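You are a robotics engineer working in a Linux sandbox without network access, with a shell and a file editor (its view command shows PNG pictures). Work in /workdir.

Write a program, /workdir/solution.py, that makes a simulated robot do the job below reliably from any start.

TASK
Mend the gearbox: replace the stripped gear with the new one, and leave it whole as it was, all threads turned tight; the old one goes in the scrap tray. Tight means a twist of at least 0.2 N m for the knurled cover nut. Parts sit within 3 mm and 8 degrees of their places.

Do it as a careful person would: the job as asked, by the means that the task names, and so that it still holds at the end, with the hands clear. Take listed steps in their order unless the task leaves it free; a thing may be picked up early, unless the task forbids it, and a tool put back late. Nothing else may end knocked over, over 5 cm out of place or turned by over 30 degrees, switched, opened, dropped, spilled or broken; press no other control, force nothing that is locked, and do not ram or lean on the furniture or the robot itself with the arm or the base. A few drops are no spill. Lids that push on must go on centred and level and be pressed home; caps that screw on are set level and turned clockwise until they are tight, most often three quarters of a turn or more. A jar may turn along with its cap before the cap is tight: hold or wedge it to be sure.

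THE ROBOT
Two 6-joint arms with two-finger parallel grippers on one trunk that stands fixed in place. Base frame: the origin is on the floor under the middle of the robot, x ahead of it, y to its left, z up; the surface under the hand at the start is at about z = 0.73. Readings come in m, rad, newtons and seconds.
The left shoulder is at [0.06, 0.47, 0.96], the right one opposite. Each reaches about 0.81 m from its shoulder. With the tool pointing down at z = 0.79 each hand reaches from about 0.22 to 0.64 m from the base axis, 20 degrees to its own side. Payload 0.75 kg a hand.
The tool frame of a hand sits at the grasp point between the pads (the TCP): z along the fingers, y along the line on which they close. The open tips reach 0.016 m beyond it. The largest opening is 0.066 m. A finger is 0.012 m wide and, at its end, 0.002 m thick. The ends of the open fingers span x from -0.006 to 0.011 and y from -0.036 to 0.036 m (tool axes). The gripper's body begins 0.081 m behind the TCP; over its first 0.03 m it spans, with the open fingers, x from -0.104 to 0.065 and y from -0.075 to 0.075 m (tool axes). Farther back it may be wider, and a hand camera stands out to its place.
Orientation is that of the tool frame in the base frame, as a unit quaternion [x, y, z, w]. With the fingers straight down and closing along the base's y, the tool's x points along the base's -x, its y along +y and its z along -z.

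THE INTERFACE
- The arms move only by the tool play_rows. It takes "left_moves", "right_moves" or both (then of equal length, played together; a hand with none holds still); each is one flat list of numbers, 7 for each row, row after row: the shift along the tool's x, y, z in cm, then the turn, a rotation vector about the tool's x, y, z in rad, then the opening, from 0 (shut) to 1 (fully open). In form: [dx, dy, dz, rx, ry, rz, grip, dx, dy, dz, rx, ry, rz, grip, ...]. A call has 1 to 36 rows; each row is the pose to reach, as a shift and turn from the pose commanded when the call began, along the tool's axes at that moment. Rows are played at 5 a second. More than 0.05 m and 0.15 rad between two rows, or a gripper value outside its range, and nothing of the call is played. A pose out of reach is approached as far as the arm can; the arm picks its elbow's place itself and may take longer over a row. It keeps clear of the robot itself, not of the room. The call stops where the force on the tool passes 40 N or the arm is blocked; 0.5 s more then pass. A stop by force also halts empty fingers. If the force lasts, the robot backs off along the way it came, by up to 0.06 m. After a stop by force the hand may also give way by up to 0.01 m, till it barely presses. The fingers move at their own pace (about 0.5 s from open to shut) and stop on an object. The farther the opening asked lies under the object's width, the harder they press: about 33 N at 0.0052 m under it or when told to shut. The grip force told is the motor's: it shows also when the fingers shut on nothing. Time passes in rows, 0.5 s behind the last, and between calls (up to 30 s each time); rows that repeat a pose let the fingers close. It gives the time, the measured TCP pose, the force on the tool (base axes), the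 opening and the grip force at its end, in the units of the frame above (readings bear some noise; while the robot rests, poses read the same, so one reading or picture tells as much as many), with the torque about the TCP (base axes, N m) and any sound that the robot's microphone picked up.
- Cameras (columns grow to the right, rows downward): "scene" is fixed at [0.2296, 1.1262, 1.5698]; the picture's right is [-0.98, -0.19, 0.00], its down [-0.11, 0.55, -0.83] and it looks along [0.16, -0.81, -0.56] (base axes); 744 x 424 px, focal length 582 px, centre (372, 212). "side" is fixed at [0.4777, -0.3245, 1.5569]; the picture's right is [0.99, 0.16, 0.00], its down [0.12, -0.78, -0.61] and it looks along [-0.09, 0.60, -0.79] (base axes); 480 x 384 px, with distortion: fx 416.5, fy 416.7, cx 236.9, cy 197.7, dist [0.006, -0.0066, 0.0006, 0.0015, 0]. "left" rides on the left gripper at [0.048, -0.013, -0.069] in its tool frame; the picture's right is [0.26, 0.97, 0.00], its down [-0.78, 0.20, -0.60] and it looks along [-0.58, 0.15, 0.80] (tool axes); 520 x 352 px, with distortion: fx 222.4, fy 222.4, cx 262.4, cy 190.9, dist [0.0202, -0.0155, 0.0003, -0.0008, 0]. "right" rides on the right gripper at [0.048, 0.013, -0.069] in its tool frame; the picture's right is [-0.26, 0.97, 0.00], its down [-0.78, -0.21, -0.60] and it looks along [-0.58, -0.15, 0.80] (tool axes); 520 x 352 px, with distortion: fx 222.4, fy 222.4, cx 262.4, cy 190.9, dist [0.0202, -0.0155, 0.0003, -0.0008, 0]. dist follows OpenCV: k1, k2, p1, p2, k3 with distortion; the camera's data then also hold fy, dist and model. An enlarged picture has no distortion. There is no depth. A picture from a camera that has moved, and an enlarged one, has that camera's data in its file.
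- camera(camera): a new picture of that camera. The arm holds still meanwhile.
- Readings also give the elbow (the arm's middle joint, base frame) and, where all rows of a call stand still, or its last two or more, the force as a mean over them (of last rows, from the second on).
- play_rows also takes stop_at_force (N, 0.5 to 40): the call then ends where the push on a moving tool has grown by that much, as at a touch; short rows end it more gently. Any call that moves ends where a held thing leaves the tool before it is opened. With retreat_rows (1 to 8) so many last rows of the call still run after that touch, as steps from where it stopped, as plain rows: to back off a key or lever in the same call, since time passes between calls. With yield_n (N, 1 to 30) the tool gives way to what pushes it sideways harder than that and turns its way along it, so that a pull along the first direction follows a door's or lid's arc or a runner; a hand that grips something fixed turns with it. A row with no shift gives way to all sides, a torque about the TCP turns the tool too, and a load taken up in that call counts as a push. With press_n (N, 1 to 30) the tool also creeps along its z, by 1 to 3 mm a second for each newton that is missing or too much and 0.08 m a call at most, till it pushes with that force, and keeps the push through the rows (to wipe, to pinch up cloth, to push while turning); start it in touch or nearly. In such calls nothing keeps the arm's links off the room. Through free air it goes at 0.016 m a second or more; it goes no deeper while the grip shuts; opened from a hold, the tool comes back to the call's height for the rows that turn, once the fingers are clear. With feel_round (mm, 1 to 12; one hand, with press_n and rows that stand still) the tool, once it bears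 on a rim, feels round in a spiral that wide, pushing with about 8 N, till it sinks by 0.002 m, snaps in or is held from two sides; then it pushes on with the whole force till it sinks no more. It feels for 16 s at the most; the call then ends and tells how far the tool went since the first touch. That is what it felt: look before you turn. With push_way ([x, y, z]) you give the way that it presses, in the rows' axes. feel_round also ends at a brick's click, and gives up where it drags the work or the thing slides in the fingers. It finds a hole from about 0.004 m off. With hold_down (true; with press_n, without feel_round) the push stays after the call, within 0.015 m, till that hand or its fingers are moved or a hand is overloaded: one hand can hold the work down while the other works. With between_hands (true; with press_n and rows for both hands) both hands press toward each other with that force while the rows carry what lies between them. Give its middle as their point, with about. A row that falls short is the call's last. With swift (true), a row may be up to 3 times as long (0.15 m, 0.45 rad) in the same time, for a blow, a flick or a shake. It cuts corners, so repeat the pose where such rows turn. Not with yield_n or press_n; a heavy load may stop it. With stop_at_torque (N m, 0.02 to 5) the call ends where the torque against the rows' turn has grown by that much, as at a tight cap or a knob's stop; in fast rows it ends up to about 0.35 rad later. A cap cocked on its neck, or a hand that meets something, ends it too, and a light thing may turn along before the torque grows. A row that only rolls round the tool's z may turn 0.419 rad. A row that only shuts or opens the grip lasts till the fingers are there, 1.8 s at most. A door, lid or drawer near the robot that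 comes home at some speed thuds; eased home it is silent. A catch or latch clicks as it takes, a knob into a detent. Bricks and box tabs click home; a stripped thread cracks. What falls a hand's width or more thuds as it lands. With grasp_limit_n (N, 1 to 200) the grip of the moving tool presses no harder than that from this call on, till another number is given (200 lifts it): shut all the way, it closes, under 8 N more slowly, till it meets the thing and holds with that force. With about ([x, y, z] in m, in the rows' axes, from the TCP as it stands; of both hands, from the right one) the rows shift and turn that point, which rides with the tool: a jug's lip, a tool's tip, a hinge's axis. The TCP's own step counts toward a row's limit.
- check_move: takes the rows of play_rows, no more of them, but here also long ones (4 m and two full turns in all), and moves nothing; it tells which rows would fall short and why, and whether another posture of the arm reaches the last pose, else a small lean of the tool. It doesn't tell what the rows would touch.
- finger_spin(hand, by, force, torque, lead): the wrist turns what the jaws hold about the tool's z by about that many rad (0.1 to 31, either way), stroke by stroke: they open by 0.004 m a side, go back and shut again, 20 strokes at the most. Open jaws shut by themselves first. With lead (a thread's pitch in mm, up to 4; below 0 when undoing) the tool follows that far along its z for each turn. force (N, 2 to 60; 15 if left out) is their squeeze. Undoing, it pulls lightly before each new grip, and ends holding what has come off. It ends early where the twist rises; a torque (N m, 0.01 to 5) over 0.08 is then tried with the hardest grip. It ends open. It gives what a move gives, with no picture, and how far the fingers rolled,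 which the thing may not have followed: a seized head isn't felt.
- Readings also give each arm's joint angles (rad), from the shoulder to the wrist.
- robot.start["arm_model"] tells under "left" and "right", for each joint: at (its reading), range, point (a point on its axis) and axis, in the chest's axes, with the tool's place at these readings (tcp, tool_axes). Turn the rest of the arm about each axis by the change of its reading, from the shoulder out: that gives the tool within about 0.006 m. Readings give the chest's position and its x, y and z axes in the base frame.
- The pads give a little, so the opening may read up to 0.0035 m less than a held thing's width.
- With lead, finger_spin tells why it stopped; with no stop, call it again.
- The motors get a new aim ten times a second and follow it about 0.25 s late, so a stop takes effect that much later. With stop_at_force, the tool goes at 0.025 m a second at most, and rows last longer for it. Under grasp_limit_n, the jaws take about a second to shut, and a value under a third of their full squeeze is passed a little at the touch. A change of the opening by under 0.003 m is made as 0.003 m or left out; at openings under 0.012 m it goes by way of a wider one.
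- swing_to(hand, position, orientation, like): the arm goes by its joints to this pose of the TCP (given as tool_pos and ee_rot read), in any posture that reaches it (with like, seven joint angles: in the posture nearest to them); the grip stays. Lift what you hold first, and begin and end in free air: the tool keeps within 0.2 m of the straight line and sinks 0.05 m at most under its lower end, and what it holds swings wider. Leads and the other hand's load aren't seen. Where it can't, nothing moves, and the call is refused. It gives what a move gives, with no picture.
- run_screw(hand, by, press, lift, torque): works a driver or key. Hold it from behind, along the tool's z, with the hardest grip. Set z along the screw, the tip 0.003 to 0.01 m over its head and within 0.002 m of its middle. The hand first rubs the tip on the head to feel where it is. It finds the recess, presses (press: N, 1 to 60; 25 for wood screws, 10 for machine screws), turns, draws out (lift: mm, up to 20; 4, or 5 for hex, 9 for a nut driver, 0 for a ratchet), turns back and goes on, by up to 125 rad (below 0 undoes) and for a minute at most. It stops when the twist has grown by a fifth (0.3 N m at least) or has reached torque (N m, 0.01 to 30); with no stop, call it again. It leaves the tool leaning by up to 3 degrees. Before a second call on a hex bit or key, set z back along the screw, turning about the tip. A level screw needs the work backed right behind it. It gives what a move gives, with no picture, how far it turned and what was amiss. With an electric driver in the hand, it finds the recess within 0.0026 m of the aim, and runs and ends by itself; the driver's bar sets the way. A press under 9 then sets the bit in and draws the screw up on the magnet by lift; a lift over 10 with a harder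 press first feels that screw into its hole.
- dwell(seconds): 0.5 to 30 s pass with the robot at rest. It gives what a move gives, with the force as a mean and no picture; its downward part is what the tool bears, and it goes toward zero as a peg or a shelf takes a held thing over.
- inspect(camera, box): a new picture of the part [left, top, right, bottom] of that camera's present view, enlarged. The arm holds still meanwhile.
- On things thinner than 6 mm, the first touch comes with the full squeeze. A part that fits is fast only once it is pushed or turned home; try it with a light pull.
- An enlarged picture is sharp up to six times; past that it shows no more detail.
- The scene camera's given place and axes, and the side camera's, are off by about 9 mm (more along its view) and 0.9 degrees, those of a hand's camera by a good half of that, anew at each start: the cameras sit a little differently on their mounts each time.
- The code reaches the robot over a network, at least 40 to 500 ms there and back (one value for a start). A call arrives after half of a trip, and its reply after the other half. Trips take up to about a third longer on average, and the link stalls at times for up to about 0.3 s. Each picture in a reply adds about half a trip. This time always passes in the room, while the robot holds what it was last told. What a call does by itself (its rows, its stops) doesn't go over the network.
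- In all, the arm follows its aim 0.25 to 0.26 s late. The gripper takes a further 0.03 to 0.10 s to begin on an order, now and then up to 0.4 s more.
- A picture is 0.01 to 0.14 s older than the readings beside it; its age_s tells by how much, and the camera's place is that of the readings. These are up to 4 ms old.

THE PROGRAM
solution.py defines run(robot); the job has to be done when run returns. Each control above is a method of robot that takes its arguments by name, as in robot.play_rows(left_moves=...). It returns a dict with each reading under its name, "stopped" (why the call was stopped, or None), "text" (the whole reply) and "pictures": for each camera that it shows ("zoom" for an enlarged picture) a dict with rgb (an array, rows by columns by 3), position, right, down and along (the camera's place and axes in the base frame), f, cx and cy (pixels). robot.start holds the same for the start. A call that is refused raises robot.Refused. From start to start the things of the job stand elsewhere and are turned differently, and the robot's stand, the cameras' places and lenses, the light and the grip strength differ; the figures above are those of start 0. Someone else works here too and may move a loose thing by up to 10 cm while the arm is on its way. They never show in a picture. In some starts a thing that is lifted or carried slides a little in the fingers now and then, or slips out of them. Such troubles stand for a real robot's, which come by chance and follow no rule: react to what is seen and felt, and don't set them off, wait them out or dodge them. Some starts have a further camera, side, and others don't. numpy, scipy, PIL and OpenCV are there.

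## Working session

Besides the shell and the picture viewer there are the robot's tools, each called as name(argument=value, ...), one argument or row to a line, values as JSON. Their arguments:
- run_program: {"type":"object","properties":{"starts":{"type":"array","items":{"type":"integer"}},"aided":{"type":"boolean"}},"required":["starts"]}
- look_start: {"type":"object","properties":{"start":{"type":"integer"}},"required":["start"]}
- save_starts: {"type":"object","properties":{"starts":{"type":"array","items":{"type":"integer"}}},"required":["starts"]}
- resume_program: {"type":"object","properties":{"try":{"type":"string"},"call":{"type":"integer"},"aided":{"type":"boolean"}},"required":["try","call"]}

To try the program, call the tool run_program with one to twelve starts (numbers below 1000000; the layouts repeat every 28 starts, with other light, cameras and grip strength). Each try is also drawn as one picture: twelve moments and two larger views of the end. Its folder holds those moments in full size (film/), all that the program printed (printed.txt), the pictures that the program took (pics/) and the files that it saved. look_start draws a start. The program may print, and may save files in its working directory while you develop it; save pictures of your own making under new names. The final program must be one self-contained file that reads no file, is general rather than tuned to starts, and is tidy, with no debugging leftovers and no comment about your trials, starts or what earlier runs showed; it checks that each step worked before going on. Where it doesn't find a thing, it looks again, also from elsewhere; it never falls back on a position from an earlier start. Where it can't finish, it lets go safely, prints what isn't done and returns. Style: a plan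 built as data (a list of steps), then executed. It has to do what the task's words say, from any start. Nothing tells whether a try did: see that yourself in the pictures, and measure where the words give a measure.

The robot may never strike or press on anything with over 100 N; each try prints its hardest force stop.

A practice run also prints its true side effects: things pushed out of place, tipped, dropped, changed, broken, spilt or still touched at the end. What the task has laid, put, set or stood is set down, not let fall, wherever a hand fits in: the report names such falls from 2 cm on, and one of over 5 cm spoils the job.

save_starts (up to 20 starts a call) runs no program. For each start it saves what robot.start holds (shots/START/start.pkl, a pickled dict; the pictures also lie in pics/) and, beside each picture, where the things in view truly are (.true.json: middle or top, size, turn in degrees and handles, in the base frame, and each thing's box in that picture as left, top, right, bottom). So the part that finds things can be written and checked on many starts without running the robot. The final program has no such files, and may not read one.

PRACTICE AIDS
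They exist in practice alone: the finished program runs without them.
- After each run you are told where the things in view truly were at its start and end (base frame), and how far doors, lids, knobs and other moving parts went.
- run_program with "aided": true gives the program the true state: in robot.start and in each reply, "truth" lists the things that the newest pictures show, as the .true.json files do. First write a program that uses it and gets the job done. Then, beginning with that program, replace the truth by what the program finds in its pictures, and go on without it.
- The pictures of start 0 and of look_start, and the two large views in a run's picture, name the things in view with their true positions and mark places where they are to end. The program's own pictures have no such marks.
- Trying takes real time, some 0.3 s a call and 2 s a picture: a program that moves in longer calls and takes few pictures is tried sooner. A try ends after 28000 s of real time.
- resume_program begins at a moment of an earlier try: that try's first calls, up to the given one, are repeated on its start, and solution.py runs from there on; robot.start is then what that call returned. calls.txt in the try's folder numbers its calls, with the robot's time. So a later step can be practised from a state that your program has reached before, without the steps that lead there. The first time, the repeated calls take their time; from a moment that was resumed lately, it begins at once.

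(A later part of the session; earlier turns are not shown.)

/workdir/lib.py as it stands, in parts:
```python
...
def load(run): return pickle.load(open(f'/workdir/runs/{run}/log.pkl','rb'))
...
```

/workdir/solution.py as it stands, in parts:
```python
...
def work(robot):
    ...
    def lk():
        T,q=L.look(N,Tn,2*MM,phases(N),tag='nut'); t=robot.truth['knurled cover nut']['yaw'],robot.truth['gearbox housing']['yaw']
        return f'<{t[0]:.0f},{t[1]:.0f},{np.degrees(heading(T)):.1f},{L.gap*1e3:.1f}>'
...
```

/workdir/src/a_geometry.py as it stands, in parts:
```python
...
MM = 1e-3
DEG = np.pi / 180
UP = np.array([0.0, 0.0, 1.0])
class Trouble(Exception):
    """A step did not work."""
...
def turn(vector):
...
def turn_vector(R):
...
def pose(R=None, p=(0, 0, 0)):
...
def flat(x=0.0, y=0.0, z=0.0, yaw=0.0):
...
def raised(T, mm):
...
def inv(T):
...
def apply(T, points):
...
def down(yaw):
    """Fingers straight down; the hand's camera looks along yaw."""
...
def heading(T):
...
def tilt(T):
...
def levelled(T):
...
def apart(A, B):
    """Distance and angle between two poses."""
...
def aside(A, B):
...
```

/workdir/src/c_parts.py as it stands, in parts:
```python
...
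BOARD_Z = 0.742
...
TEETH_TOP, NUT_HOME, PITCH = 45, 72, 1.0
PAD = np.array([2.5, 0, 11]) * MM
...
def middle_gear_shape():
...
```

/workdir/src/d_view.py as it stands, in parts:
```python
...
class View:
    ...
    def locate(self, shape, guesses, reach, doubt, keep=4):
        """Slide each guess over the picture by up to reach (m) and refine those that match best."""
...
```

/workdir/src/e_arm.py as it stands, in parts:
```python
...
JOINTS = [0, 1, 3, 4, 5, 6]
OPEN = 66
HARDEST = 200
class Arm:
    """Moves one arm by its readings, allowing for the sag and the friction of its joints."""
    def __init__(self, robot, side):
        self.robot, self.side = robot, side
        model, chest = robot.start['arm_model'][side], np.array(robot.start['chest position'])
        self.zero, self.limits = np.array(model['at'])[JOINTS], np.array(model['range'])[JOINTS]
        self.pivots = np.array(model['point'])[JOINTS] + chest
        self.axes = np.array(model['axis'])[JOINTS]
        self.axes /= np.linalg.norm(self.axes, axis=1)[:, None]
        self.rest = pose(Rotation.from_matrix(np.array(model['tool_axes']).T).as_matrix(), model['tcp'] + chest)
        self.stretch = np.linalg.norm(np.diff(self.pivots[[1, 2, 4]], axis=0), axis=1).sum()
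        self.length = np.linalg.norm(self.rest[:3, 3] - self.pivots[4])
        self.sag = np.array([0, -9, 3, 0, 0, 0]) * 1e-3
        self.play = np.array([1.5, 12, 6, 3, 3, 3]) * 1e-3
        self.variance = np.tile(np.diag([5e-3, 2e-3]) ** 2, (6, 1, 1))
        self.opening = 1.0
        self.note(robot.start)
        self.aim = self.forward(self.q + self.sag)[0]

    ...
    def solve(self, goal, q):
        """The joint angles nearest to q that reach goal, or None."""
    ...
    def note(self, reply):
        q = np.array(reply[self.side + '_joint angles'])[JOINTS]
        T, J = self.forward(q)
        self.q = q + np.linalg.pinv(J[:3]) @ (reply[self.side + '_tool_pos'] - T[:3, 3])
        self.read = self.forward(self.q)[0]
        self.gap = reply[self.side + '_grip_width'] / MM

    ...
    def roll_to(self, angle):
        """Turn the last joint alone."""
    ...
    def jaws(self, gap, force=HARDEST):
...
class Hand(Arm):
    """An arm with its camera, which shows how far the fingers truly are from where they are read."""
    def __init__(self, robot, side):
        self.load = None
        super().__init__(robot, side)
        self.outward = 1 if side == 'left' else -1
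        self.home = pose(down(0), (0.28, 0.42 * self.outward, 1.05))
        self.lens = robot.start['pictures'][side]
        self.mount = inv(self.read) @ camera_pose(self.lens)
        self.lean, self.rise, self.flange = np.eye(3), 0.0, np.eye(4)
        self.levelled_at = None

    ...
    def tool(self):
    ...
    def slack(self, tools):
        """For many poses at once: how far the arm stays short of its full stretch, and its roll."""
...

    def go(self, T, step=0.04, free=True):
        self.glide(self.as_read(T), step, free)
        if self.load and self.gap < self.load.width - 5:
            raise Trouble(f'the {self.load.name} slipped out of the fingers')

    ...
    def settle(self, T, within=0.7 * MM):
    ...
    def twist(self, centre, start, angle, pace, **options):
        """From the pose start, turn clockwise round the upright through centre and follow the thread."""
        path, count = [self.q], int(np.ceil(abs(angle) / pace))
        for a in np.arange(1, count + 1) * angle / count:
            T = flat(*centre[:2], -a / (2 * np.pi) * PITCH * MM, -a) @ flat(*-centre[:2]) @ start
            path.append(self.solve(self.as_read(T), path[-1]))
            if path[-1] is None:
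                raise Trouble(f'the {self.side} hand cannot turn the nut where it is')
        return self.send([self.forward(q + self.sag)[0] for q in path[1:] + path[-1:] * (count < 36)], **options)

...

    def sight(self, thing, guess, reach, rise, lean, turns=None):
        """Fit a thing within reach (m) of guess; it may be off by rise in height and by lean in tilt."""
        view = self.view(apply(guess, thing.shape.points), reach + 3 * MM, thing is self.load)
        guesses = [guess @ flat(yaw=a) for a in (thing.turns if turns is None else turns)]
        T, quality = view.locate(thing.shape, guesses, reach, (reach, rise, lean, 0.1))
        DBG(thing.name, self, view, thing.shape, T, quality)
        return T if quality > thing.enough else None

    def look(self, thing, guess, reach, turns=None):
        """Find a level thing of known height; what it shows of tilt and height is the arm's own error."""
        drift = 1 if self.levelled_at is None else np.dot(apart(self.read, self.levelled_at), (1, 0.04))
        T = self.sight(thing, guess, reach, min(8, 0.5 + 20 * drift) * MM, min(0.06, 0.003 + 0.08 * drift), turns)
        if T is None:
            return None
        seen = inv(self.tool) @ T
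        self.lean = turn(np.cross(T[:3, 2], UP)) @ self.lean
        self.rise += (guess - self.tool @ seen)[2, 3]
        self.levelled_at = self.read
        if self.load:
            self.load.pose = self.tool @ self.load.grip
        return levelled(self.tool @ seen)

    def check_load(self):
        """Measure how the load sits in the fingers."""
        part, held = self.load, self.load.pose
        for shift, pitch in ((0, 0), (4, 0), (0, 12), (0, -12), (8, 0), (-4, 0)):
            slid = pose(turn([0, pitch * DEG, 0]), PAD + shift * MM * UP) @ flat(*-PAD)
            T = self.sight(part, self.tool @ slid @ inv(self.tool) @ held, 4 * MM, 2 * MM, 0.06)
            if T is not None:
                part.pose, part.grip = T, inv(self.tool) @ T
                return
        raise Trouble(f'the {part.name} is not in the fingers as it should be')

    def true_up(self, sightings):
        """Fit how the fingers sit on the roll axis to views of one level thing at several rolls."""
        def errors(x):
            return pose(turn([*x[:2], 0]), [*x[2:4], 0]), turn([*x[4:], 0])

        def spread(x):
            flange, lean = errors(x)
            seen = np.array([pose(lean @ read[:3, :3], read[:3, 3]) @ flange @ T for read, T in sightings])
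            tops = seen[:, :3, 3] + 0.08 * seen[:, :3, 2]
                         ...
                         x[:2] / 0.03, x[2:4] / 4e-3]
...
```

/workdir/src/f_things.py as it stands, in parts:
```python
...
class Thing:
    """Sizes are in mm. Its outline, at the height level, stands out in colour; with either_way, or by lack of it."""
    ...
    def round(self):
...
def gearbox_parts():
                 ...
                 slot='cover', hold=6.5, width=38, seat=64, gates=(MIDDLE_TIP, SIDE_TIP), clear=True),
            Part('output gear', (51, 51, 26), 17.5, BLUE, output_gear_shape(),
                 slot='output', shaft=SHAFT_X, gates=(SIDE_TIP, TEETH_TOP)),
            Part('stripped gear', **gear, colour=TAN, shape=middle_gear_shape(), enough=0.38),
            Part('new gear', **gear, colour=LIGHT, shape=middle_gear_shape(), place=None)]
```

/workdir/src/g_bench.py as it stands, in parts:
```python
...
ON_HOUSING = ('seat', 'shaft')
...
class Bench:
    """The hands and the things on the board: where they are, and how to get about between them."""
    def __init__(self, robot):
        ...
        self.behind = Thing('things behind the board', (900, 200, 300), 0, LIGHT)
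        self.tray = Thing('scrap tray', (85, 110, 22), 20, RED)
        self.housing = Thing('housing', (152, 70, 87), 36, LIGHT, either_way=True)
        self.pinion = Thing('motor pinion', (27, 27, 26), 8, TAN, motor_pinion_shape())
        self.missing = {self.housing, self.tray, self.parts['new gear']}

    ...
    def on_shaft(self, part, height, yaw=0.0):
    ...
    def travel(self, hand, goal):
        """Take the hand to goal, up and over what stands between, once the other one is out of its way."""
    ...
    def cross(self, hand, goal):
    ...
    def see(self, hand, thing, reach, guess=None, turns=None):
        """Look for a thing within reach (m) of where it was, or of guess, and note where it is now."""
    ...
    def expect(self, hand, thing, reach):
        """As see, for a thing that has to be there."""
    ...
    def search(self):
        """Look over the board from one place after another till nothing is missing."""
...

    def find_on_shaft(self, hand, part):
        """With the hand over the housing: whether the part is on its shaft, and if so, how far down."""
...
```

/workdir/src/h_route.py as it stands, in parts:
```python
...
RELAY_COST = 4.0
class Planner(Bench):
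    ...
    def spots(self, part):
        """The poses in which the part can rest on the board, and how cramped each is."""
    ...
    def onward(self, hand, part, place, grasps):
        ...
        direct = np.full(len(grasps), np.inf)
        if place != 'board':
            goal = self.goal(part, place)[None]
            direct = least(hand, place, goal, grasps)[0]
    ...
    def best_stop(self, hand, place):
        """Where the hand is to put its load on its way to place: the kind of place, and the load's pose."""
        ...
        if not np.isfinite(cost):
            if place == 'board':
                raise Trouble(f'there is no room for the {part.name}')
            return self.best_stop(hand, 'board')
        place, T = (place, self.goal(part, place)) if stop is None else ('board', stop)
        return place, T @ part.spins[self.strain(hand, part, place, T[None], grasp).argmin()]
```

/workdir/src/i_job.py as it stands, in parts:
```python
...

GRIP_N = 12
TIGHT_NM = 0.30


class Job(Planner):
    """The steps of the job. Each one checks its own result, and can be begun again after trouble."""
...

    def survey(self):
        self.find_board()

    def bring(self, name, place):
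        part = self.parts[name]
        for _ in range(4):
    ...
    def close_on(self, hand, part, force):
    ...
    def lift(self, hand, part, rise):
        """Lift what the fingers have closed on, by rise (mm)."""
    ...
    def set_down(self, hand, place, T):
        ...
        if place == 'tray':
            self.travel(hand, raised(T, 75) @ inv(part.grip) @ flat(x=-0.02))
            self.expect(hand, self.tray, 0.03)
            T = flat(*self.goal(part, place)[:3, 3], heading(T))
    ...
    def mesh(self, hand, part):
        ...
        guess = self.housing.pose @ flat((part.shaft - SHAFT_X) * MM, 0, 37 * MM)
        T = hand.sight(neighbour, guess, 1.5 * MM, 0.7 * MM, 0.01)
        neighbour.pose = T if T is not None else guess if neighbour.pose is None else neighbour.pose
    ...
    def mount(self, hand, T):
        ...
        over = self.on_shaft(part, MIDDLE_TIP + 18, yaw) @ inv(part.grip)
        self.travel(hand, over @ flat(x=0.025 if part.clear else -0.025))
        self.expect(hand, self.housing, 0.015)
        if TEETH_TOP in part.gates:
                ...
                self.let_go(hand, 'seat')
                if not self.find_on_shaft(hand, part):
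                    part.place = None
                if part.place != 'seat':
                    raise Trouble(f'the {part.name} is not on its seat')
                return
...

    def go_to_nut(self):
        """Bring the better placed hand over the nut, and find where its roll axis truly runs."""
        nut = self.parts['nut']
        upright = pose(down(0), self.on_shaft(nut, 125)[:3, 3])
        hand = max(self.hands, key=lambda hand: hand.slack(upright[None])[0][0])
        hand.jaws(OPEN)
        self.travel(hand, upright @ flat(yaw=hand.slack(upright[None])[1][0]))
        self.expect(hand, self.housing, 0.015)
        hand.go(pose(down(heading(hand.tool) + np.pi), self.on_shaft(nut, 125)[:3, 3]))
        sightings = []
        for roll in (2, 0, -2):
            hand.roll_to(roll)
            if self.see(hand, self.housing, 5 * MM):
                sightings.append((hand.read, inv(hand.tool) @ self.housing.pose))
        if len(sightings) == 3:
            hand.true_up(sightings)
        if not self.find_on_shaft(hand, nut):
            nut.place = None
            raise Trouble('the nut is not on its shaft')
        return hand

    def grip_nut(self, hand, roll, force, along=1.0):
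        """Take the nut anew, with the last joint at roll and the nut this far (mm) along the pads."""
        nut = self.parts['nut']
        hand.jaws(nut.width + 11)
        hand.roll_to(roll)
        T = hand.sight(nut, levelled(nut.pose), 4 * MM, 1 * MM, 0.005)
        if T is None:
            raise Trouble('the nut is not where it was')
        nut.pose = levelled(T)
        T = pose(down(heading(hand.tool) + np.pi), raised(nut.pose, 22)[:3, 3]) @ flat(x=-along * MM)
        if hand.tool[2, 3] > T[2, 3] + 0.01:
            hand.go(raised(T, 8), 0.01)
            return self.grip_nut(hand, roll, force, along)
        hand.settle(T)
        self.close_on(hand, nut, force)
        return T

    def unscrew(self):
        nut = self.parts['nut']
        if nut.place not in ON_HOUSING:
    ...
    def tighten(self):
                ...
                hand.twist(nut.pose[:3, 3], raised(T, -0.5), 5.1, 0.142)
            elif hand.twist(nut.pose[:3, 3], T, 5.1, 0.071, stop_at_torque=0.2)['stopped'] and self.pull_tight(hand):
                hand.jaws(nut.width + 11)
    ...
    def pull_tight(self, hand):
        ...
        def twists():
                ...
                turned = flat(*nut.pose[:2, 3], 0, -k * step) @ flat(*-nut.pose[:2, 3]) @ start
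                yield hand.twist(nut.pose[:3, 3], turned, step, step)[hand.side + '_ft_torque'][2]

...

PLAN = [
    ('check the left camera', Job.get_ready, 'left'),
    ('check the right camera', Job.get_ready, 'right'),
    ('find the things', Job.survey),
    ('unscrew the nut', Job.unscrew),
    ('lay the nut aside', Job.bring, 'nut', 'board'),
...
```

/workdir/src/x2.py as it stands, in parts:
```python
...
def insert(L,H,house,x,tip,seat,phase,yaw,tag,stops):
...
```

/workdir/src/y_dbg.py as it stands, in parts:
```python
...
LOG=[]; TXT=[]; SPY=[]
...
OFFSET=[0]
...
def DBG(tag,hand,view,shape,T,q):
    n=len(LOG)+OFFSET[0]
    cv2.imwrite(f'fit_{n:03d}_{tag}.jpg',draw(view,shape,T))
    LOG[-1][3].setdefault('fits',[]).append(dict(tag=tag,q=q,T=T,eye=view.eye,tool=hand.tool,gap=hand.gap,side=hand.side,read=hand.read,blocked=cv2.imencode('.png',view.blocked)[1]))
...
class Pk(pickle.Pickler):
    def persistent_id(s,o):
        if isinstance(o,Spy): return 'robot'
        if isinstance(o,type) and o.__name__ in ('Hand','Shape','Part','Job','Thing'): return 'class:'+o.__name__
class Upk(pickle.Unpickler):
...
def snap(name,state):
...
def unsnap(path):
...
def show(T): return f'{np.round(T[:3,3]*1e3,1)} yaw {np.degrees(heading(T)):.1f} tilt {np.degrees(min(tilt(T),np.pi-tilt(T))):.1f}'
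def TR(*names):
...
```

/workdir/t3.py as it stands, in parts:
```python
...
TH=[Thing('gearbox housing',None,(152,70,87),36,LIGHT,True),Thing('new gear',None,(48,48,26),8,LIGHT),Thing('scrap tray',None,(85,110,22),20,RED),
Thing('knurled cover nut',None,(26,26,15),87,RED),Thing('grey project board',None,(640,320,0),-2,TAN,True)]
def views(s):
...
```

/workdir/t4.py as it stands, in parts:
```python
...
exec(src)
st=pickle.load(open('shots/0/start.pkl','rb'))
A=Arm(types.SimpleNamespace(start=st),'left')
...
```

```bash
cd /workdir && python3 - <<'E'
def edit(p,*pairs):
    s=open(p).read()
    for a,b in pairs:
        if isinstance(a,tuple):
            i=s.index(a[0]); j=s.index(a[1],i) if a[1] else len(s); s=s[:i]+b+s[j:]
        else:
            assert s.count(a)==1,(p,a,s.count(a)); s=s.replace(a,b)
    open(p,'w').write(s)
open('ed.py','w').write('''def edit(p,*pairs):
    p='/workdir/src/'+p; s=open(p).read()
    for a,b in pairs:
        if isinstance(a,tuple):
            i=s.index(a[0]); j=s.index(a[1],i) if a[1] else len(s); s=s[:i]+b+s[j:]
        else:
            assert s.count(a)==1,(p,a,s.count(a)); s=s.replace(a,b)
    open(p,'w').write(s)
''')
edit('src/e_arm.py',
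(('    def sight(','    def look('),'''    def sight(self, thing, guesses, reach, rise, lean, turns=None):
        """Fit a thing within reach (m) of one of the guesses; it may be off by rise in height and by lean in tilt."""
        view = self.view(apply(guesses[0], thing.shape.points), reach + 3 * MM, thing is self.load)
        starts = [guess @ flat(yaw=a) for guess in guesses for a in (thing.turns if turns is None else turns)]
        T, quality = view.locate(thing.shape, starts, reach, (reach, rise, lean, 0.1), keep=3 + len(guesses))
        DBG(thing.name, self, view, thing.shape, T, quality)
        return T if quality > thing.enough else None

'''),
("T = self.sight(thing, guess, reach, min","T = self.sight(thing, [guess], reach, min"),
(('        part, held = self.load, self.load.pose','    def true_up'),'''        part = self.load
        slid = [self.tool @ pose(turn([0, pitch * DEG, 0]), PAD + shift * MM * UP) @ flat(*-PAD) @ part.grip
                for shift in (0, -4, 4) for pitch in (0, -10, 10, -20, 20)]
        for guesses, reach in ((slid[:1], 3 * MM), (slid, 7 * MM)):
            T = self.sight(part, guesses, reach, 2 * MM, 0.06)
            if T is not None:
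                part.pose, part.grip = T, inv(self.tool) @ T
                return
        raise Trouble(f'the {part.name} is not in the fingers as it should be')

'''))
edit('src/f_things.py',("shape=middle_gear_shape(), place=None)","shape=middle_gear_shape(), place='board')"))
edit('src/g_bench.py',
("self.missing = {self.housing, self.tray, self.parts['new gear']}","self.missing = set()"),
(('    def find_on_shaft',None),'''    def over_housing(self, part):
        """Bring the better placed hand over the part's shaft, its camera looking across the housing."""
        above = self.on_shaft(part, 125)[:3, 3]
        tools = np.array([pose(down(heading(self.housing.pose) + a), above) for a in (np.pi / 2, -np.pi / 2)])
        hand = max(self.hands, key=lambda hand: hand.slack(tools)[0][0])
        hand.jaws(OPEN)
        self.travel(hand, tools[np.abs(hand.slack(tools)[1]).argmin()])
        return hand

    def find_on_shaft(self, hand, part):
        """With the hand over the housing: whether the part is on its shaft, and if so, how far down."""
        self.expect(hand, self.housing, 0.015)
        yaw = heading(inv(self.housing.pose) @ part.pose)
        heights = (NUT_HOME, 75, part.seat) if part.slot == 'nut' else (part.seat, part.gates[-1])
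        T = hand.sight(part, [self.on_shaft(part, height, yaw) for height in heights], 3 * MM, 2 * MM, 0.03)
        if T is None or aside(T, self.on_shaft(part, 0)) > 3 * MM:
            part.place = None
            return False
        part.pose, part.place = T, 'seat' if self.height(T) < part.seat + 2.5 else 'shaft'
        return True


'''))
edit('src/i_job.py',
("""    def survey(self):
""","""    def survey(self):
        self.missing |= {thing for thing in (self.housing, self.tray, self.parts['new gear']) if thing.pose is None}
        if self.missing:
            self.search()
"""),
("T = hand.sight(neighbour, guess, 1.5","T = hand.sight(neighbour, [guess], 1.5"),
("""                if not self.find_on_shaft(hand, part):
                    part.place = None
                if part.place != 'seat':
""","""                if not self.find_on_shaft(hand, part) or part.place != 'seat':
"""),
(('    def go_to_nut','PLAN = ['),'''    def go_to_nut(self):
        """Bring a hand over the nut, and find where its roll axis truly runs."""
        nut = self.parts['nut']
        hand = self.over_housing(nut)
        self.expect(hand, self.housing, 0.015)
        hand.go(pose(down(heading(hand.tool) + np.pi), self.on_shaft(nut, 125)[:3, 3]))
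        start, sightings = hand.q[5], []
        for roll in (2, -2, 0):
            hand.roll_to(roll)
            if self.see(hand, self.housing, 5 * MM):
                sightings.append((hand.read, inv(hand.tool) @ self.housing.pose))
        if len(sightings) == 3:
            hand.true_up(sightings)
        hand.roll_to(start)
        if not self.find_on_shaft(hand, nut):
            raise Trouble('the nut is not on its shaft')
        hand.jaws(nut.width + 11)
        hand.go(self.nut_grasp(hand, 0, 12), 0.01)
        return hand

    def nut_grasp(self, hand, along, above=0):
        """The tool's pose that has the nut this far (mm) along the pads."""
        point = raised(self.parts['nut'].pose, 22 + above)[:3, 3]
        return pose(down(heading(hand.tool) + np.pi), point) @ flat(x=-along * MM)

    def wind_back(self, hand, roll):
        """Open the fingers, turn the last joint to roll, and tell how high (mm) the nut stands."""
        nut = self.parts['nut']
        hand.jaws(nut.width + 11)
        hand.roll_to(roll)
        T = hand.sight(nut, [levelled(nut.pose)], 4 * MM, 1 * MM, 0.005)
        if T is None:
            raise Trouble('the nut is not where it was')
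        nut.pose = levelled(T)
        return self.height(T)

    def grip_nut(self, hand, force, along=1.0):
        T = self.nut_grasp(hand, along)
        hand.settle(T)
        self.close_on(hand, self.parts['nut'], force)
        return T

    def unscrew(self):
        nut = self.parts['nut']
        if nut.place not in ON_HOUSING:
            return
        hand = self.go_to_nut()
        for stroke in range(14):
            height = self.wind_back(hand, -STROKE / 2)
            hand.twist(nut.pose, self.grip_nut(hand, 8 if stroke else HARDEST), -STROKE, 0.142)
            if height > nut.seat - 1.5:
                start = hand.tool
                hand.go(raised(start, 4), free=False)
                if hand.tool[2, 3] > start[2, 3] + 2.5 * MM:
                    nut.pose = raised(nut.pose, 4)
                    return self.lift(hand, nut, 14)
                hand.go(start, free=False)
        raise Trouble('the nut does not come off')

    def tighten(self):
        nut = self.parts['nut']
        self.bring('nut', 'seat')
        hand = self.go_to_nut()
        for _ in range(12):
            if self.wind_back(hand, STROKE / 2) > NUT_HOME + 2:
                hand.twist(nut.pose, raised(self.grip_nut(hand, 8), -0.5), STROKE, 0.142)
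                continue
            hand.twist(nut.pose, self.grip_nut(hand, HARDEST), STROKE, 0.071, stop_at_torque=0.15)
            if self.pull_tight(hand):
                hand.jaws(nut.width + 11)
                hand.go(raised(hand.tool, 10), 0.012)
                if self.find_on_shaft(self.over_housing(nut), nut) and self.height(nut.pose) < NUT_HOME + 1.5:
                    return
                raise Trouble('the nut is tight before it is down')
        raise Trouble('the nut does not get tight')

    def pull_tight(self, hand):
        """Turn the nut on in small steps; tells whether its twist, less the wrist's friction, got high enough."""
        nut, step = self.parts['nut'], 0.045

        def twists(start, count):
            for k in range(count):
                reply = hand.twist(nut.pose, nut.pose @ flat(yaw=-k * step) @ inv(nut.pose) @ start, step, step)
                yield reply[hand.side + '_ft_torque'][2]

        for along in (3.5, 5):
            self.wind_back(hand, 0.6)
            friction, felt, held = np.mean(list(twists(hand.tool, 4))), [], 0
            for twist in twists(self.grip_nut(hand, HARDEST, along), 18):
                felt.append(twist - friction)
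                held = max(held, sum(felt[-3:]) / 3)
                if held > TIGHT_NM or (len(felt) > 5 and held < 0.08):
                    break
            P('felt', np.round(friction, 2), np.round(felt, 2))
            if not 0.08 < held < TIGHT_NM:
                break
        return held > TIGHT_NM - 0.05

    # ------------------------------------------------ after trouble, and at the end

    def recover(self):
        """Free the fingers of what they do not hold, and find again what is missing."""
        for hand in self.hands:
            if hand.load and hand.gap < hand.load.width - 5:
                hand.load.place, hand.load = None, None
            if not hand.load and hand.opening == 0:
                hand.jaws(min(OPEN, max(hand.gap + 11, 25)))
                hand.go(raised(hand.tool, 30), 0.012, free=False)
        for part in self.parts.values():
            if part.pose is not None and (part.place is None or part in self.missing):
                self.missing.discard(part)
                part.place = None
                near = not self.holder and aside(part.pose, self.on_shaft(part, 0)) < 0.03
                if not (near and self.find_on_shaft(self.over_housing(part), part)):
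                    self.missing.add(part)
        if self.missing:
            self.search()

    def withdraw(self):
        if self.holder:
            self.set_down(self.holder, *self.best_stop(self.holder, 'board'))
        for hand in sorted(self.hands, key=lambda hand: hand.tool[2, 3]):
            self.cross(hand, hand.home)
            hand.jaws(OPEN)


'''),
("GRIP_N = 12\n","GRIP_N = 12\nSTROKE = 5.1\n"))
edit('src/e_arm.py',
('''round the upright through centre and follow''','''round the upright through the pose centre and follow'''),
("T = flat(*centre[:2], -a / (2 * np.pi) * PITCH * MM, -a) @ flat(*-centre[:2]) @ start","T = centre @ flat(z=-a / (2 * np.pi) * PITCH * MM, yaw=-a) @ inv(centre) @ start"))
open('src/i_job.py','a').write('''

def attempt(job, step, arguments, tries=5):
    """Do a step, making good what went wrong before each new try; gives the last trouble if all fail."""
    last = None
    for _ in range(tries):
        try:
            if last:
                job.recover()
            step(job, *arguments)
            return None
        except Trouble as trouble:
            last = trouble
            print(f'Trouble: {trouble}')
    return last


def execute(job, first=0):
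    for k, (what, step, *arguments) in enumerate(PLAN):
        if k < first: continue
        STEP(job, k, what)
        trouble = attempt(job, step, arguments)
        if trouble:
            print(f'Gave up ({trouble}). Not done: ' + '; '.join(later[0] for later in PLAN[k:-1]))
            job.missing.clear()
            attempt(job, Job.withdraw, (), tries=2)
            return
    print('The gearbox is mended.')


''')
edit('src/y_dbg.py',
("f'fit_{n:03d}_{tag}.jpg'","f'fit_{n:03d}_{tag.split()[0]}.jpg'"),
("('Hand','Shape','Part','Job','Thing')","('Hand','Shape','Part','Job','Thing','Bench','Planner')"))
E
cat > src/z_full.py <<'E'
_print=print
def print(*a): P('PRINT',*a); _print(f'[{len(LOG)+OFFSET[0]}]',*[str(x)[:110] for x in a])
def STEP(job,k,what):
    P('==== step',k,what,'t',getattr(SPY[0],'last',{}).get('t') if LOG else 0); snap(str(k),(job,k))
def trace(cls,name,fmt):
    f=getattr(cls,name)
    def g(*a,**k):
        r=f(*a,**k); P(fmt(r,*a,**k)); return r
    setattr(cls,name,g)
def lean(h): return f'lean {np.round(turn_vector(h.lean)[:2]/DEG,1)} rise {h.rise*1e3:.1f}'
def gripstr(G): return f'{np.round(G[:3,3]*1e3,1)} tiltxy {np.round(np.degrees(np.arcsin(G[:2,2])),1)}'
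trace(Hand,'carry',lambda r,h,T,*a,**k:f' carry z {(T[2,3]-BOARD_Z)*1e3:.1f} err {np.round((h.load.pose-T)[:3,3]*1e3,1)} tilt {tilt(h.load.pose)/DEG:.1f} gap {h.gap:.1f}')
trace(Hand,'check_load',lambda r,h:f' grip {gripstr(h.load.grip)}')
trace(Hand,'look',lambda r,h,*a,**k:f'   {h.side} {lean(h)}')
trace(Hand,'true_up',lambda r,h,*a:f' flange {show(h.flange)}')
trace(Job,'close_on',lambda r,j,h,p,f:f' closed {h.gap:.1f} at {gripstr(inv(h.tool)@p.pose)}')
trace(Job,'best_grasp',lambda r,j,p,pl:f'GRASP {p.name} {r[0].side} {show(p.pose@r[1])}')
trace(Job,'best_stop',lambda r,j,h,pl:f'STOP {r[0]} {show(r[1])}')
trace(Hand,'twist',lambda r,h,c,s,a,*x,**k:f' twist {a} tz {r[h.side+"_ft_torque"][2]} roll {h.q[5]:.2f} gap {h.gap:.1f}')
def work(robot):
    if os.path.exists('/workdir/resume.txt') and robot.start['t']>0:
        job,k=unsnap(open('/workdir/resume.txt').read().strip()); execute(job,k)
    else: execute(Job(robot))
E
cat > mk.sh <<'E'
#!/bin/bash
cd /workdir/src; cat a_geometry.py b_shape.py c_parts.py d_view.py e_arm.py f_things.py g_bench.py h_route.py i_job.py y_dbg.py ${1:-z_full.py} > ../solution.py; python3 -m py_compile ../solution.py
E
cat > mock.py <<'E'
import json,pickle,glob,time,sys
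src=''.join(open(f).read() for f in sorted(glob.glob('/workdir/src/[a-i]_*.py')))
exec(src)
def DBG(*a): pass
def P(*a): pass
def STEP(*a): pass
class Fake:
    class Refused(Exception): pass
    def __init__(s,n):
        s.start=pickle.load(open(f'shots/{n}/start.pkl','rb')); s.arm={k:Arm(s,k) for k in('left','right')}
        s.cmd={k:a.read for k,a in s.arm.items()}; s.q={k:a.q for k,a in s.arm.items()}; s.gap={k:66 for k in s.arm}; s.held={k:None for k in s.arm}
        tr={}
        for f in glob.glob(f'shots/{n}/pics/*.true.json'):
            for t in json.load(open(f))['things']: tr[t['name']]=t
        tp=lambda t:flat(*t['centre'][:2],BOARD_Z,np.radians(t['yaw']))
        H=s.H=tp(tr['gearbox housing'])
        s.T={'housing':H,'new gear':tp(tr['new gear']),'scrap tray':tp(tr['scrap tray']) if 'scrap tray' in tr else flat(.36,-.08,BOARD_Z),'board':tp(tr['grey project board']) if 'grey project board' in tr else flat(.37,.17,BOARD_Z,-1.57),
          'nut':H@flat(z=.072),'cover':H@flat(z=.064),'output gear':H@flat(.03615,0,.037),'stripped gear':H@flat(z=.037),'motor pinion':H@flat(-.03615,0,.037)}
        s.parts={p.name:p for p in gearbox_parts()}; s.calls=0; s.t=0; s.free=False; s.pics=0
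    def play_rows(s,left_moves=None,right_moves=None,**o):
        k='left' if left_moves else 'right'; rows=np.reshape(left_moves or right_moves,(-1,7)); A=s.arm[k]; s.calls+=1; s.t+=len(rows)*.2+.8
        prev=base=s.cmd[k]; stopped=None; tz=0
        for r in rows:
            T=base@pose(turn(r[3:6]),r[:3]/100); d,a=apart(prev,T); v=turn_vector((inv(prev)@T)[:3,:3])
            if d>.05 or a>(0.419 if np.hypot(*v[:2])<.01 else .15): raise s.Refused(f'row {d} {a}')
            q=A.solve(T,s.q[k]); assert q is not None and (q>A.limits[:,0]).all() and (q<A.limits[:,1]).all(),('IK',k,q,T[:3,3])
            s.q[k]=q; prev=T
            if s.held[k] and s.held[k][0]=='nut' and not s.free:
                s.T['nut']=raised(s.T['nut'],-v[2]/2/np.pi); h=(s.T['nut'][2,3]-BOARD_Z)/MM
                if h>78: s.T['nut']=raised(s.T['nut'],78-h)
                if h<72:
                    s.T['nut']=raised(s.T['nut'],72-h); tz=.35
                    if 'stop_at_torque' in o: stopped='torque'; break
        s.cmd[k]=T; real=T
        if s.held[k]:
            n,g=s.held[k]; p=s.parts[n]; W=T@g
            if n=='nut' and not s.free:
                if s.T['nut'][2,3]>BOARD_Z+.0779 and W[2,3]>s.T['nut'][2,3]+.002: s.free=True
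                else: real=flat(z=s.T['nut'][2,3]-W[2,3])@T
            if n!='nut' or s.free:
                floor=BOARD_Z+MM*(p.seat if aside(W,s.H)<.045 else 4 if aside(W,s.T['scrap tray'])<.03 else 0)
                real=flat(z=max(0,floor-W[2,3]))@T; s.T[n]=real@g
        if rows[-1,6]>0:
            s.gap[k]=rows[-1,6]*66
            if s.held[k] and s.held[k][0]=='nut' and aside(s.T['nut'],s.H)<.004: s.free=False
            s.held[k]=None
        elif not s.held[k]:
            s.gap[k]=0
            for n,p in s.parts.items():
                if np.linalg.norm(apply(s.T[n],UP*p.hold*MM)-apply(T,PAD))<.006: s.held[k]=(n,inv(T)@s.T[n]); s.gap[k]=p.width-1
        q=A.solve(real,s.q[k]); Q=np.insert(q,2,0)
        return {'stopped':stopped,k+'_joint angles':Q,k+'_tool_pos':real[:3,3],k+'_grip_width':s.gap[k]*MM,k+'_ft_torque':[0,0,tz]}
def sight(h,thing,guesses,reach,*a,**k):
    F.pics+=1; T=F.T[thing.name]
    return T if min(apart(T,g)[0] for g in guesses)<reach+.006 else None
def view(h,*a,**k): F.pics+=1; return type('V',(),{})()
Hand.sight=sight; Hand.view=view; Hand.calibrate=lambda h:None
Thing.spot=lambda t,views,c,r,height=0:[(F.T[t.name],.9)]
def note_gearbox(s,v):
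    for p in s.parts.values():
        if p.place=='seat': p.pose=F.T[p.name]
Bench.note_gearbox=note_gearbox
pk=Job.pick; sd=Job.set_down; mt=Job.mount
tl=lambda T:f'{(np.pi-tilt(T))/DEG:.0f}'.replace('0','',1) if np.pi-tilt(T)<.02 else f'/{(np.pi-tilt(T))/DEG:.0f}'
def pick(s,p,h,g): OUT.append(f'| {h.side[0].upper()}{tl(p.pose@g)} {p.name[:3]}'); pk(s,p,h,g)
def set_down(s,h,pl,T): OUT.append(f'>{"tray" if pl=="tray" else "(%.2f,%.2f)"%tuple(T[:2,3])}'); sd(s,h,pl,T)
def mount(s,h,T): OUT.append('>S'); mt(s,h,T)
Job.pick,Job.set_down,Job.mount=pick,set_down,mount
for n in map(int,sys.argv[1:]):
    F=Fake(n); OUT=[]; t0=time.time(); job=Job(F)
    for h in job.hands: h.sag*=0; h.play*=0; h.aim=h.read
    execute(job); print(n,F.calls,F.pics,round(F.t),f'{time.time()-t0:.0f}s',' '.join(OUT))
E
./mk.sh; python3 mock.py 0 3
```

```text
The gearbox is mended.
0 329 94 791 4s >(0.43,0.43) | L cov >(0.54,0.26) | L out >(0.51,0.41) | L/10 str >tray | L new >S | L out >S | L cov >S | L nut >S
The gearbox is mended.
3 374 104 904 5s >(0.22,0.09) | L cov >(0.27,0.21) | L out >(0.29,0.06) | L str >(0.34,-0.01) | R/20 str >tray | R/20 new >(0.34,-0.01) | L new >S | L out >S | L cov >S | L nut >S
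```

```bash
cd /workdir && python3 mock.py $(seq 1 27) 2>&1 | grep -v "is mended" | cut -c1-260
```

```text
1 326 94 785 4s >(0.40,0.37) | L cov >(0.50,0.33) | L out >(0.32,0.37) | L/10 str >tray | L new >S | L out >S | L cov >S | L nut >S
2 346 99 826 5s >(0.25,-0.00) | L cov >(0.38,0.40) | L out >(0.27,0.10) | L str >(0.33,-0.00) | R str >tray | L new >S | L out >S | L cov >S | L nut >S
3 374 104 904 5s >(0.22,0.09) | L cov >(0.27,0.21) | L out >(0.29,0.06) | L str >(0.34,-0.01) | R/20 str >tray | R/20 new >(0.34,-0.01) | L new >S | L out >S | L cov >S | L nut >S
4 347 99 839 5s >(0.26,-0.00) | L cov >(0.39,0.40) | L out >(0.29,0.08) | L str >(0.34,-0.00) | R str >tray | L new >S | L out >S | L cov >S | L nut >S
Trouble: the left hand cannot reach [ 0.412 -0.054  0.884]
Trouble: the left hand cannot reach [ 0.412 -0.054  0.884]
Trouble: the left hand cannot reach [ 0.412 -0.054  0.884]
Trouble: the left hand cannot reach [ 0.412 -0.054  0.884]
Trouble: the left hand cannot reach [ 0.412 -0.054  0.884]
Gave up (the left hand cannot reach [ 0.412 -0.054  0.884]). Not done: put the stripped gear in the scrap tray; fit the new gear; fit the output gear; fit the cover; fit the nut; turn the nut tight
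5 132 40 341 2s >(0.37,0.35) | L cov >(0.43,0.18) | L out >(0.29,0.33) | L/10 str >tray >tray >tray >tray >tray >(0.26,-0.03)
6 351 99 870 5s >(0.38,0.35) | L cov >(0.28,0.11) | L out >(0.44,0.29) | L str >(0.26,-0.01) | R str >tray | L new >S | L out >S | L cov >S | L nut >S
7 348 99 837 4s >(0.49,0.36) | L cov >(0.53,0.26) | L out >(0.41,0.36) | L str >(0.37,-0.02) | R str >tray | L/20 new >S | L out >S | L cov >S | L nut >S
8 327 94 780 4s >(0.40,0.26) | L cov >(0.43,0.15) | R out >(0.28,-0.18) | R str >tray | R new >S | R out >S | L cov >S | L nut >S
9 351 99 866 5s >(0.44,0.30) | L cov >(0.52,0.26) | L out >(0.36,0.32) | L str >(0.32,0.02) | R str >tray | L/10 new >S | L out >S | L cov >S | L nut >S
10 346 99 832 5s >(0.26,0.36) | L cov >(0.40,0.35) | L out >(0.26,0.06) | L str >(0.24,-0.02) | R str >tray | L new >S | L out >S | L cov >S | L nut >S
11 350 99 848 5s >(0.21,0.36) | L cov >(0.35,0.36) | L out >(0.24,-0.02) | L str >(0.22,0.06) | R str >tray | L new >S | L out >S | L cov >S | L nut >S
12 347 99 833 4s >(0.39,0.43) | L cov >(0.47,0.25) | L out >(0.41,0.09) | L str >(0.27,-0.01) | R str >tray | L new >S | L out >S | L cov >S | L nut >S
Trouble: the left hand cannot reach [0.496 0.059 0.878]
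Trouble: the left hand cannot reach [0.496 0.059 0.878]
Trouble: the left hand cannot reach [0.496 0.059 0.878]
Trouble: the left hand cannot reach [0.496 0.059 0.878]
Trouble: the left hand cannot reach [0.496 0.059 0.878]
Gave up (the left hand cannot reach [0.496 0.059 0.878]). Not done: fit the new gear; fit the output gear; fit the cover; fit the nut; turn the nut tight
13 196 56 498 3s >(0.34,0.28) | L cov >(0.48,0.31) | L out >(0.38,0.20) | L str >(0.35,-0.02) | R str >tray | R/10 new >(0.35,-0.02) | L new >S >S >S >S >S >(0.35,0.10)
14 352 99 854 4s >(0.40,0.35) | L cov >(0.50,0.25) | L out >(0.40,0.27) | L str >(0.30,-0.03) | R str >tray | L new >S | L out >S | L cov >S | L nut >S
Trouble: the right hand cannot reach [ 0.458 -0.024  0.856]
Trouble: the right hand cannot reach [ 0.458 -0.024  0.856]
Trouble: the right hand cannot reach [ 0.458 -0.024  0.856]
Trouble: the right hand cannot reach [ 0.458 -0.024  0.856]
Trouble: the right hand cannot reach [ 0.458 -0.024  0.856]
Gave up (the right hand cannot reach [ 0.458 -0.024  0.856]). Not done: put the stripped gear in the scrap tray; fit the new gear; fit the output gear; fit the cover; fit the nut; turn the nut tight
15 152 45 398 2s >(0.33,0.16) | L cov >(0.47,0.17) | L out >(0.35,0.08) | L str >(0.34,0.00) | R str >tray >tray >tray >tray >tray >(0.34,-0.02)
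Traceback (most recent call last):
  File "/workdir/mock.py", line 72, in <module>
    execute(job); print(n,F.calls,F.pics,round(F.t),f'{time.time()-t0:.0f}s',' '.join(OUT))
    ~~~~~~~^^^^^
  File "<string>", line 1421, in execute
  File "<string>", line 1409, in attempt
  File "<string>", line 1304, in unscrew
  File "<string>", line 1266, in go_to_nut
  File "<string>", line 558, in roll_to
  File "<string>", line 499, in send
  File "/workdir/mock.py", line 26, in play_rows
    q=A.solve(T,s.q[k]); assert q is not None and (q>A.limits[:,0]).all() and (q<A.limits[:,1]).all(),('IK',k,q,T[:3,3])
                                ^^^^^^^^^^^^^^^^^^^^^^^^^^^^^^^^^^^^^^^^^^^^^^^^^^^^^^^^^^^^^^^^^^^^^
AssertionError: ('IK', 'right', array([ 9.51108014e-01,  6.42683377e-01,  1.25999013e+00,  2.56100597e-05,
        1.23818260e+00, -3.18914837e+00]), array([ 0.35699994, -0.05400007,  0.86699998]))
```

```bash
cd /workdir && wc -l src/[a-i]_*.py && python3 - <<'E'
from ed import edit
edit('e_arm.py',('''    def go(self, T, step''','''    def within_reach(self, *poses):
        """The first of these poses that the arm reaches well, or else the last."""
        return next((T for T, slack in zip(poses, self.slack(np.array(poses))[0]) if slack > 4 * MM), poses[-1])

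    def go(self, T, step'''))
edit('i_job.py',("            self.travel(hand, raised(T, 75) @ inv(part.grip) @ flat(x=-0.02))\n","""            over = raised(T, 75) @ inv(part.grip)
            self.travel(hand, hand.within_reach(over @ flat(x=-0.02), over))
"""),
("        self.travel(hand, over @ flat(x=0.025 if part.clear else -0.025))\n","""        self.travel(hand, hand.within_reach(over @ flat(x=0.025 if part.clear else -0.025), over))
"""))
edit('h_route.py',("""        if place != 'board':
            costs = costs + RELAY_COST""","""        if place == 'board':
            costs = costs + 5 * np.maximum(0.15 - np.abs(spots[:, 1, 3]), 0)
        else:
            costs = costs + RELAY_COST"""))
E
sed -i 's/^    execute(job); print/    try: execute(job)\n    except AssertionError as e: print(e,[h.q for h in job.hands])\n    print/' mock.py; python3 mock.py 16 5 13 15 2>&1 | cut -c1-300
```

```text
   81 src/a_geometry.py
   92 src/b_shape.py
  116 src/c_parts.py
  129 src/d_view.py
  299 src/e_arm.py
  111 src/f_things.py
  173 src/g_bench.py
   92 src/h_route.py
  336 src/i_job.py
 1429 total
('IK', 'right', array([ 9.51108014e-01,  6.42683377e-01,  1.25999013e+00,  2.56100597e-05,
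        1.23818260e+00, -3.18914837e+00]), array([ 0.35699994, -0.05400007,  0.86699998])) [array([ 2.22767136e-01, -4.41467277e-01,  2.03546459e+00,  1.48781534e-04,
        1.54836472e+00,  2.22057964e-01]), array([ 9.51326023e-01,  6.43358101e-01,  1.25877408e+00, -8.17015124e-04,
        1.23974875e+00, -1.33556482e+00])]
16 8 9 30 0s 
The gearbox is mended.
5 346 99 827 5s >(0.37,0.35) | L cov >(0.43,0.18) | L out >(0.29,0.33) | L/10 str >tray | R new >(0.26,-0.05) | L new >S | L out >S | L cov >S | L nut >S
The gearbox is mended.
13 370 104 890 5s >(0.34,0.28) | L cov >(0.48,0.31) | L out >(0.38,0.20) | L str >(0.35,-0.02) | R str >tray | R/10 new >(0.35,-0.02) | L new >S | L out >S | L cov >S | L nut >S
The gearbox is mended.
15 347 99 836 5s >(0.33,0.16) | L cov >(0.47,0.17) | L out >(0.50,0.45) | L str >(0.33,0.02) | R str >tray | L new >S | L out >S | L cov >S | L nut >S
```

```bash
cd /workdir && python3 - <<'E'
from ed import edit
import pickle,numpy as np
st=pickle.load(open('shots/0/start.pkl','rb')); m=st['arm_model']['right']; print(np.array(m['axis'])[[0,1,3,4,5,6]],np.array(m['range'])[[0,1,3,4,5,6]].T)
edit('e_arm.py',
("""        self.robot, self.side = robot, side
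""","""        self.robot, self.side = robot, side
        self.outward = 1 if side == 'left' else -1
        self.mirror = np.array([self.outward, 1, 1, self.outward, 1, self.outward])
"""),
("self.zero, self.limits = np.array(model['at'])[JOINTS], ","self.zero, self.limits = np.array(model['at'])[JOINTS] * self.mirror, "),
("self.axes = np.array(model['axis'])[JOINTS]\n","self.axes = np.array(model['axis'])[JOINTS] * self.mirror[:, None]\n"),
("q = np.array(reply[self.side + '_joint angles'])[JOINTS]\n","q = np.array(reply[self.side + '_joint angles'])[JOINTS] * self.mirror\n"),
("""        self.outward = 1 if side == 'left' else -1
        self.home""","        self.home"))
E
sed -i 's/Q=np.insert(q,2,0)/Q=np.insert(q*A.mirror,2,0)/' mock.py;  python3 mock.py $(seq 15 27) 8 2>&1 | grep -v "is mended"| cut -c1-300
```

```text
[[ 0.      0.      1.    ]
 [-0.9165  0.4001  0.    ]
 [-0.9165  0.4001  0.    ]
 [ 0.389   0.891   0.2343]
 [-0.9166  0.3998  0.0015]
 [-0.0092 -0.0172 -0.9998]] [[-3.05433 -1.81514  0.03491 -3.05433 -1.8326  -3.05433]
 [ 3.05433  1.22173  3.10669  3.05433  2.19911  3.05433]]
15 347 99 836 6s >(0.33,0.16) | L cov >(0.47,0.17) | L out >(0.50,0.45) | L str >(0.33,0.02) | R str >tray | L new >S | L out >S | L cov >S | L nut >S
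16 326 94 802 5s >(0.30,-0.25) | R cov >(0.51,-0.11) | R out >(0.30,-0.33) | R str >tray | R new >S | R out >S | R cov >S | R nut >S
17 345 99 844 6s >(0.29,0.30) | L cov >(0.41,0.35) | L out >(0.30,0.18) | L str >(0.29,0.02) | R str >tray | L/10 new >S | L out >S | L cov >S | L nut >S
18 326 94 779 5s >(0.29,0.43) | L cov >(0.43,0.42) | L out >(0.31,0.33) | L str >tray | L new >S | L out >S | L cov >S | L nut >S
19 346 99 827 5s >(0.27,0.41) | L cov >(0.24,0.25) | L out >(0.26,0.11) | L str >(0.27,0.01) | R str >tray | L new >S | L out >S | L cov >S | L nut >S
20 347 99 836 5s >(0.41,0.28) | L cov >(0.49,0.20) | L out >(0.31,0.26) | L str >(0.31,-0.06) | R str >tray | L/10 new >S | L out >S | L cov >S | L nut >S
21 350 99 850 5s >(0.28,0.27) | L cov >(0.27,-0.05) | L out >(0.48,0.27) | L str >(0.25,0.07) | R str >tray | L/10 new >S | L out >S | L cov >S | L nut >S
22 346 99 825 6s >(0.23,0.15) | L cov >(0.23,0.29) | L out >(0.34,0.36) | L str >(0.24,0.01) | R str >tray | L new >S | L out >S | L cov >S | L nut >S
23 348 99 843 5s >(0.22,0.36) | L cov >(0.36,0.37) | L out >(0.27,-0.01) | L str >(0.24,0.06) | R str >tray | L/10 new >S | L out >S | L cov >S | L nut >S
24 346 99 838 5s >(0.24,0.28) | L cov >(0.38,0.28) | L out >(0.27,0.20) | L str >(0.25,-0.02) | R str >tray | L/10 new >S | L out >S | L cov >S | L nut >S
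25 349 99 854 5s >(0.26,0.34) | L cov >(0.40,0.33) | L out >(0.42,0.09) | L str >(0.23,0.00) | R str >tray | L new >S | L out >S | L cov >S | L nut >S
26 326 94 796 5s >(0.47,0.23) | L cov >(0.47,0.15) | R out >(0.43,-0.24) | R/28 str >tray | R new >S | R out >S | L cov >S | L nut >S
27 370 104 895 6s >(0.34,0.26) | L cov >(0.48,0.26) | L out >(0.34,0.18) | L str >(0.34,-0.04) | R str >tray | R new >(0.34,-0.04) | L new >S | L out >S | L cov >S | L nut >S
8 327 94 780 5s >(0.40,0.26) | L cov >(0.43,0.15) | R out >(0.28,-0.18) | R str >tray | R new >S | R out >S | L cov >S | L nut >S
```

```bash
cd /workdir && python3 - <<'E'
from ed import edit
edit('z_full.py',("def print(*a): P('PRINT',*a);","def print(*a): P('PRINT',*a); TR('gear','nut','scrap tray');"),
("snap(str(k),(job,k))","snap(str(k),(job,k)); TR('housing')"))
E
./mk.sh
```

```text
(no output)
```

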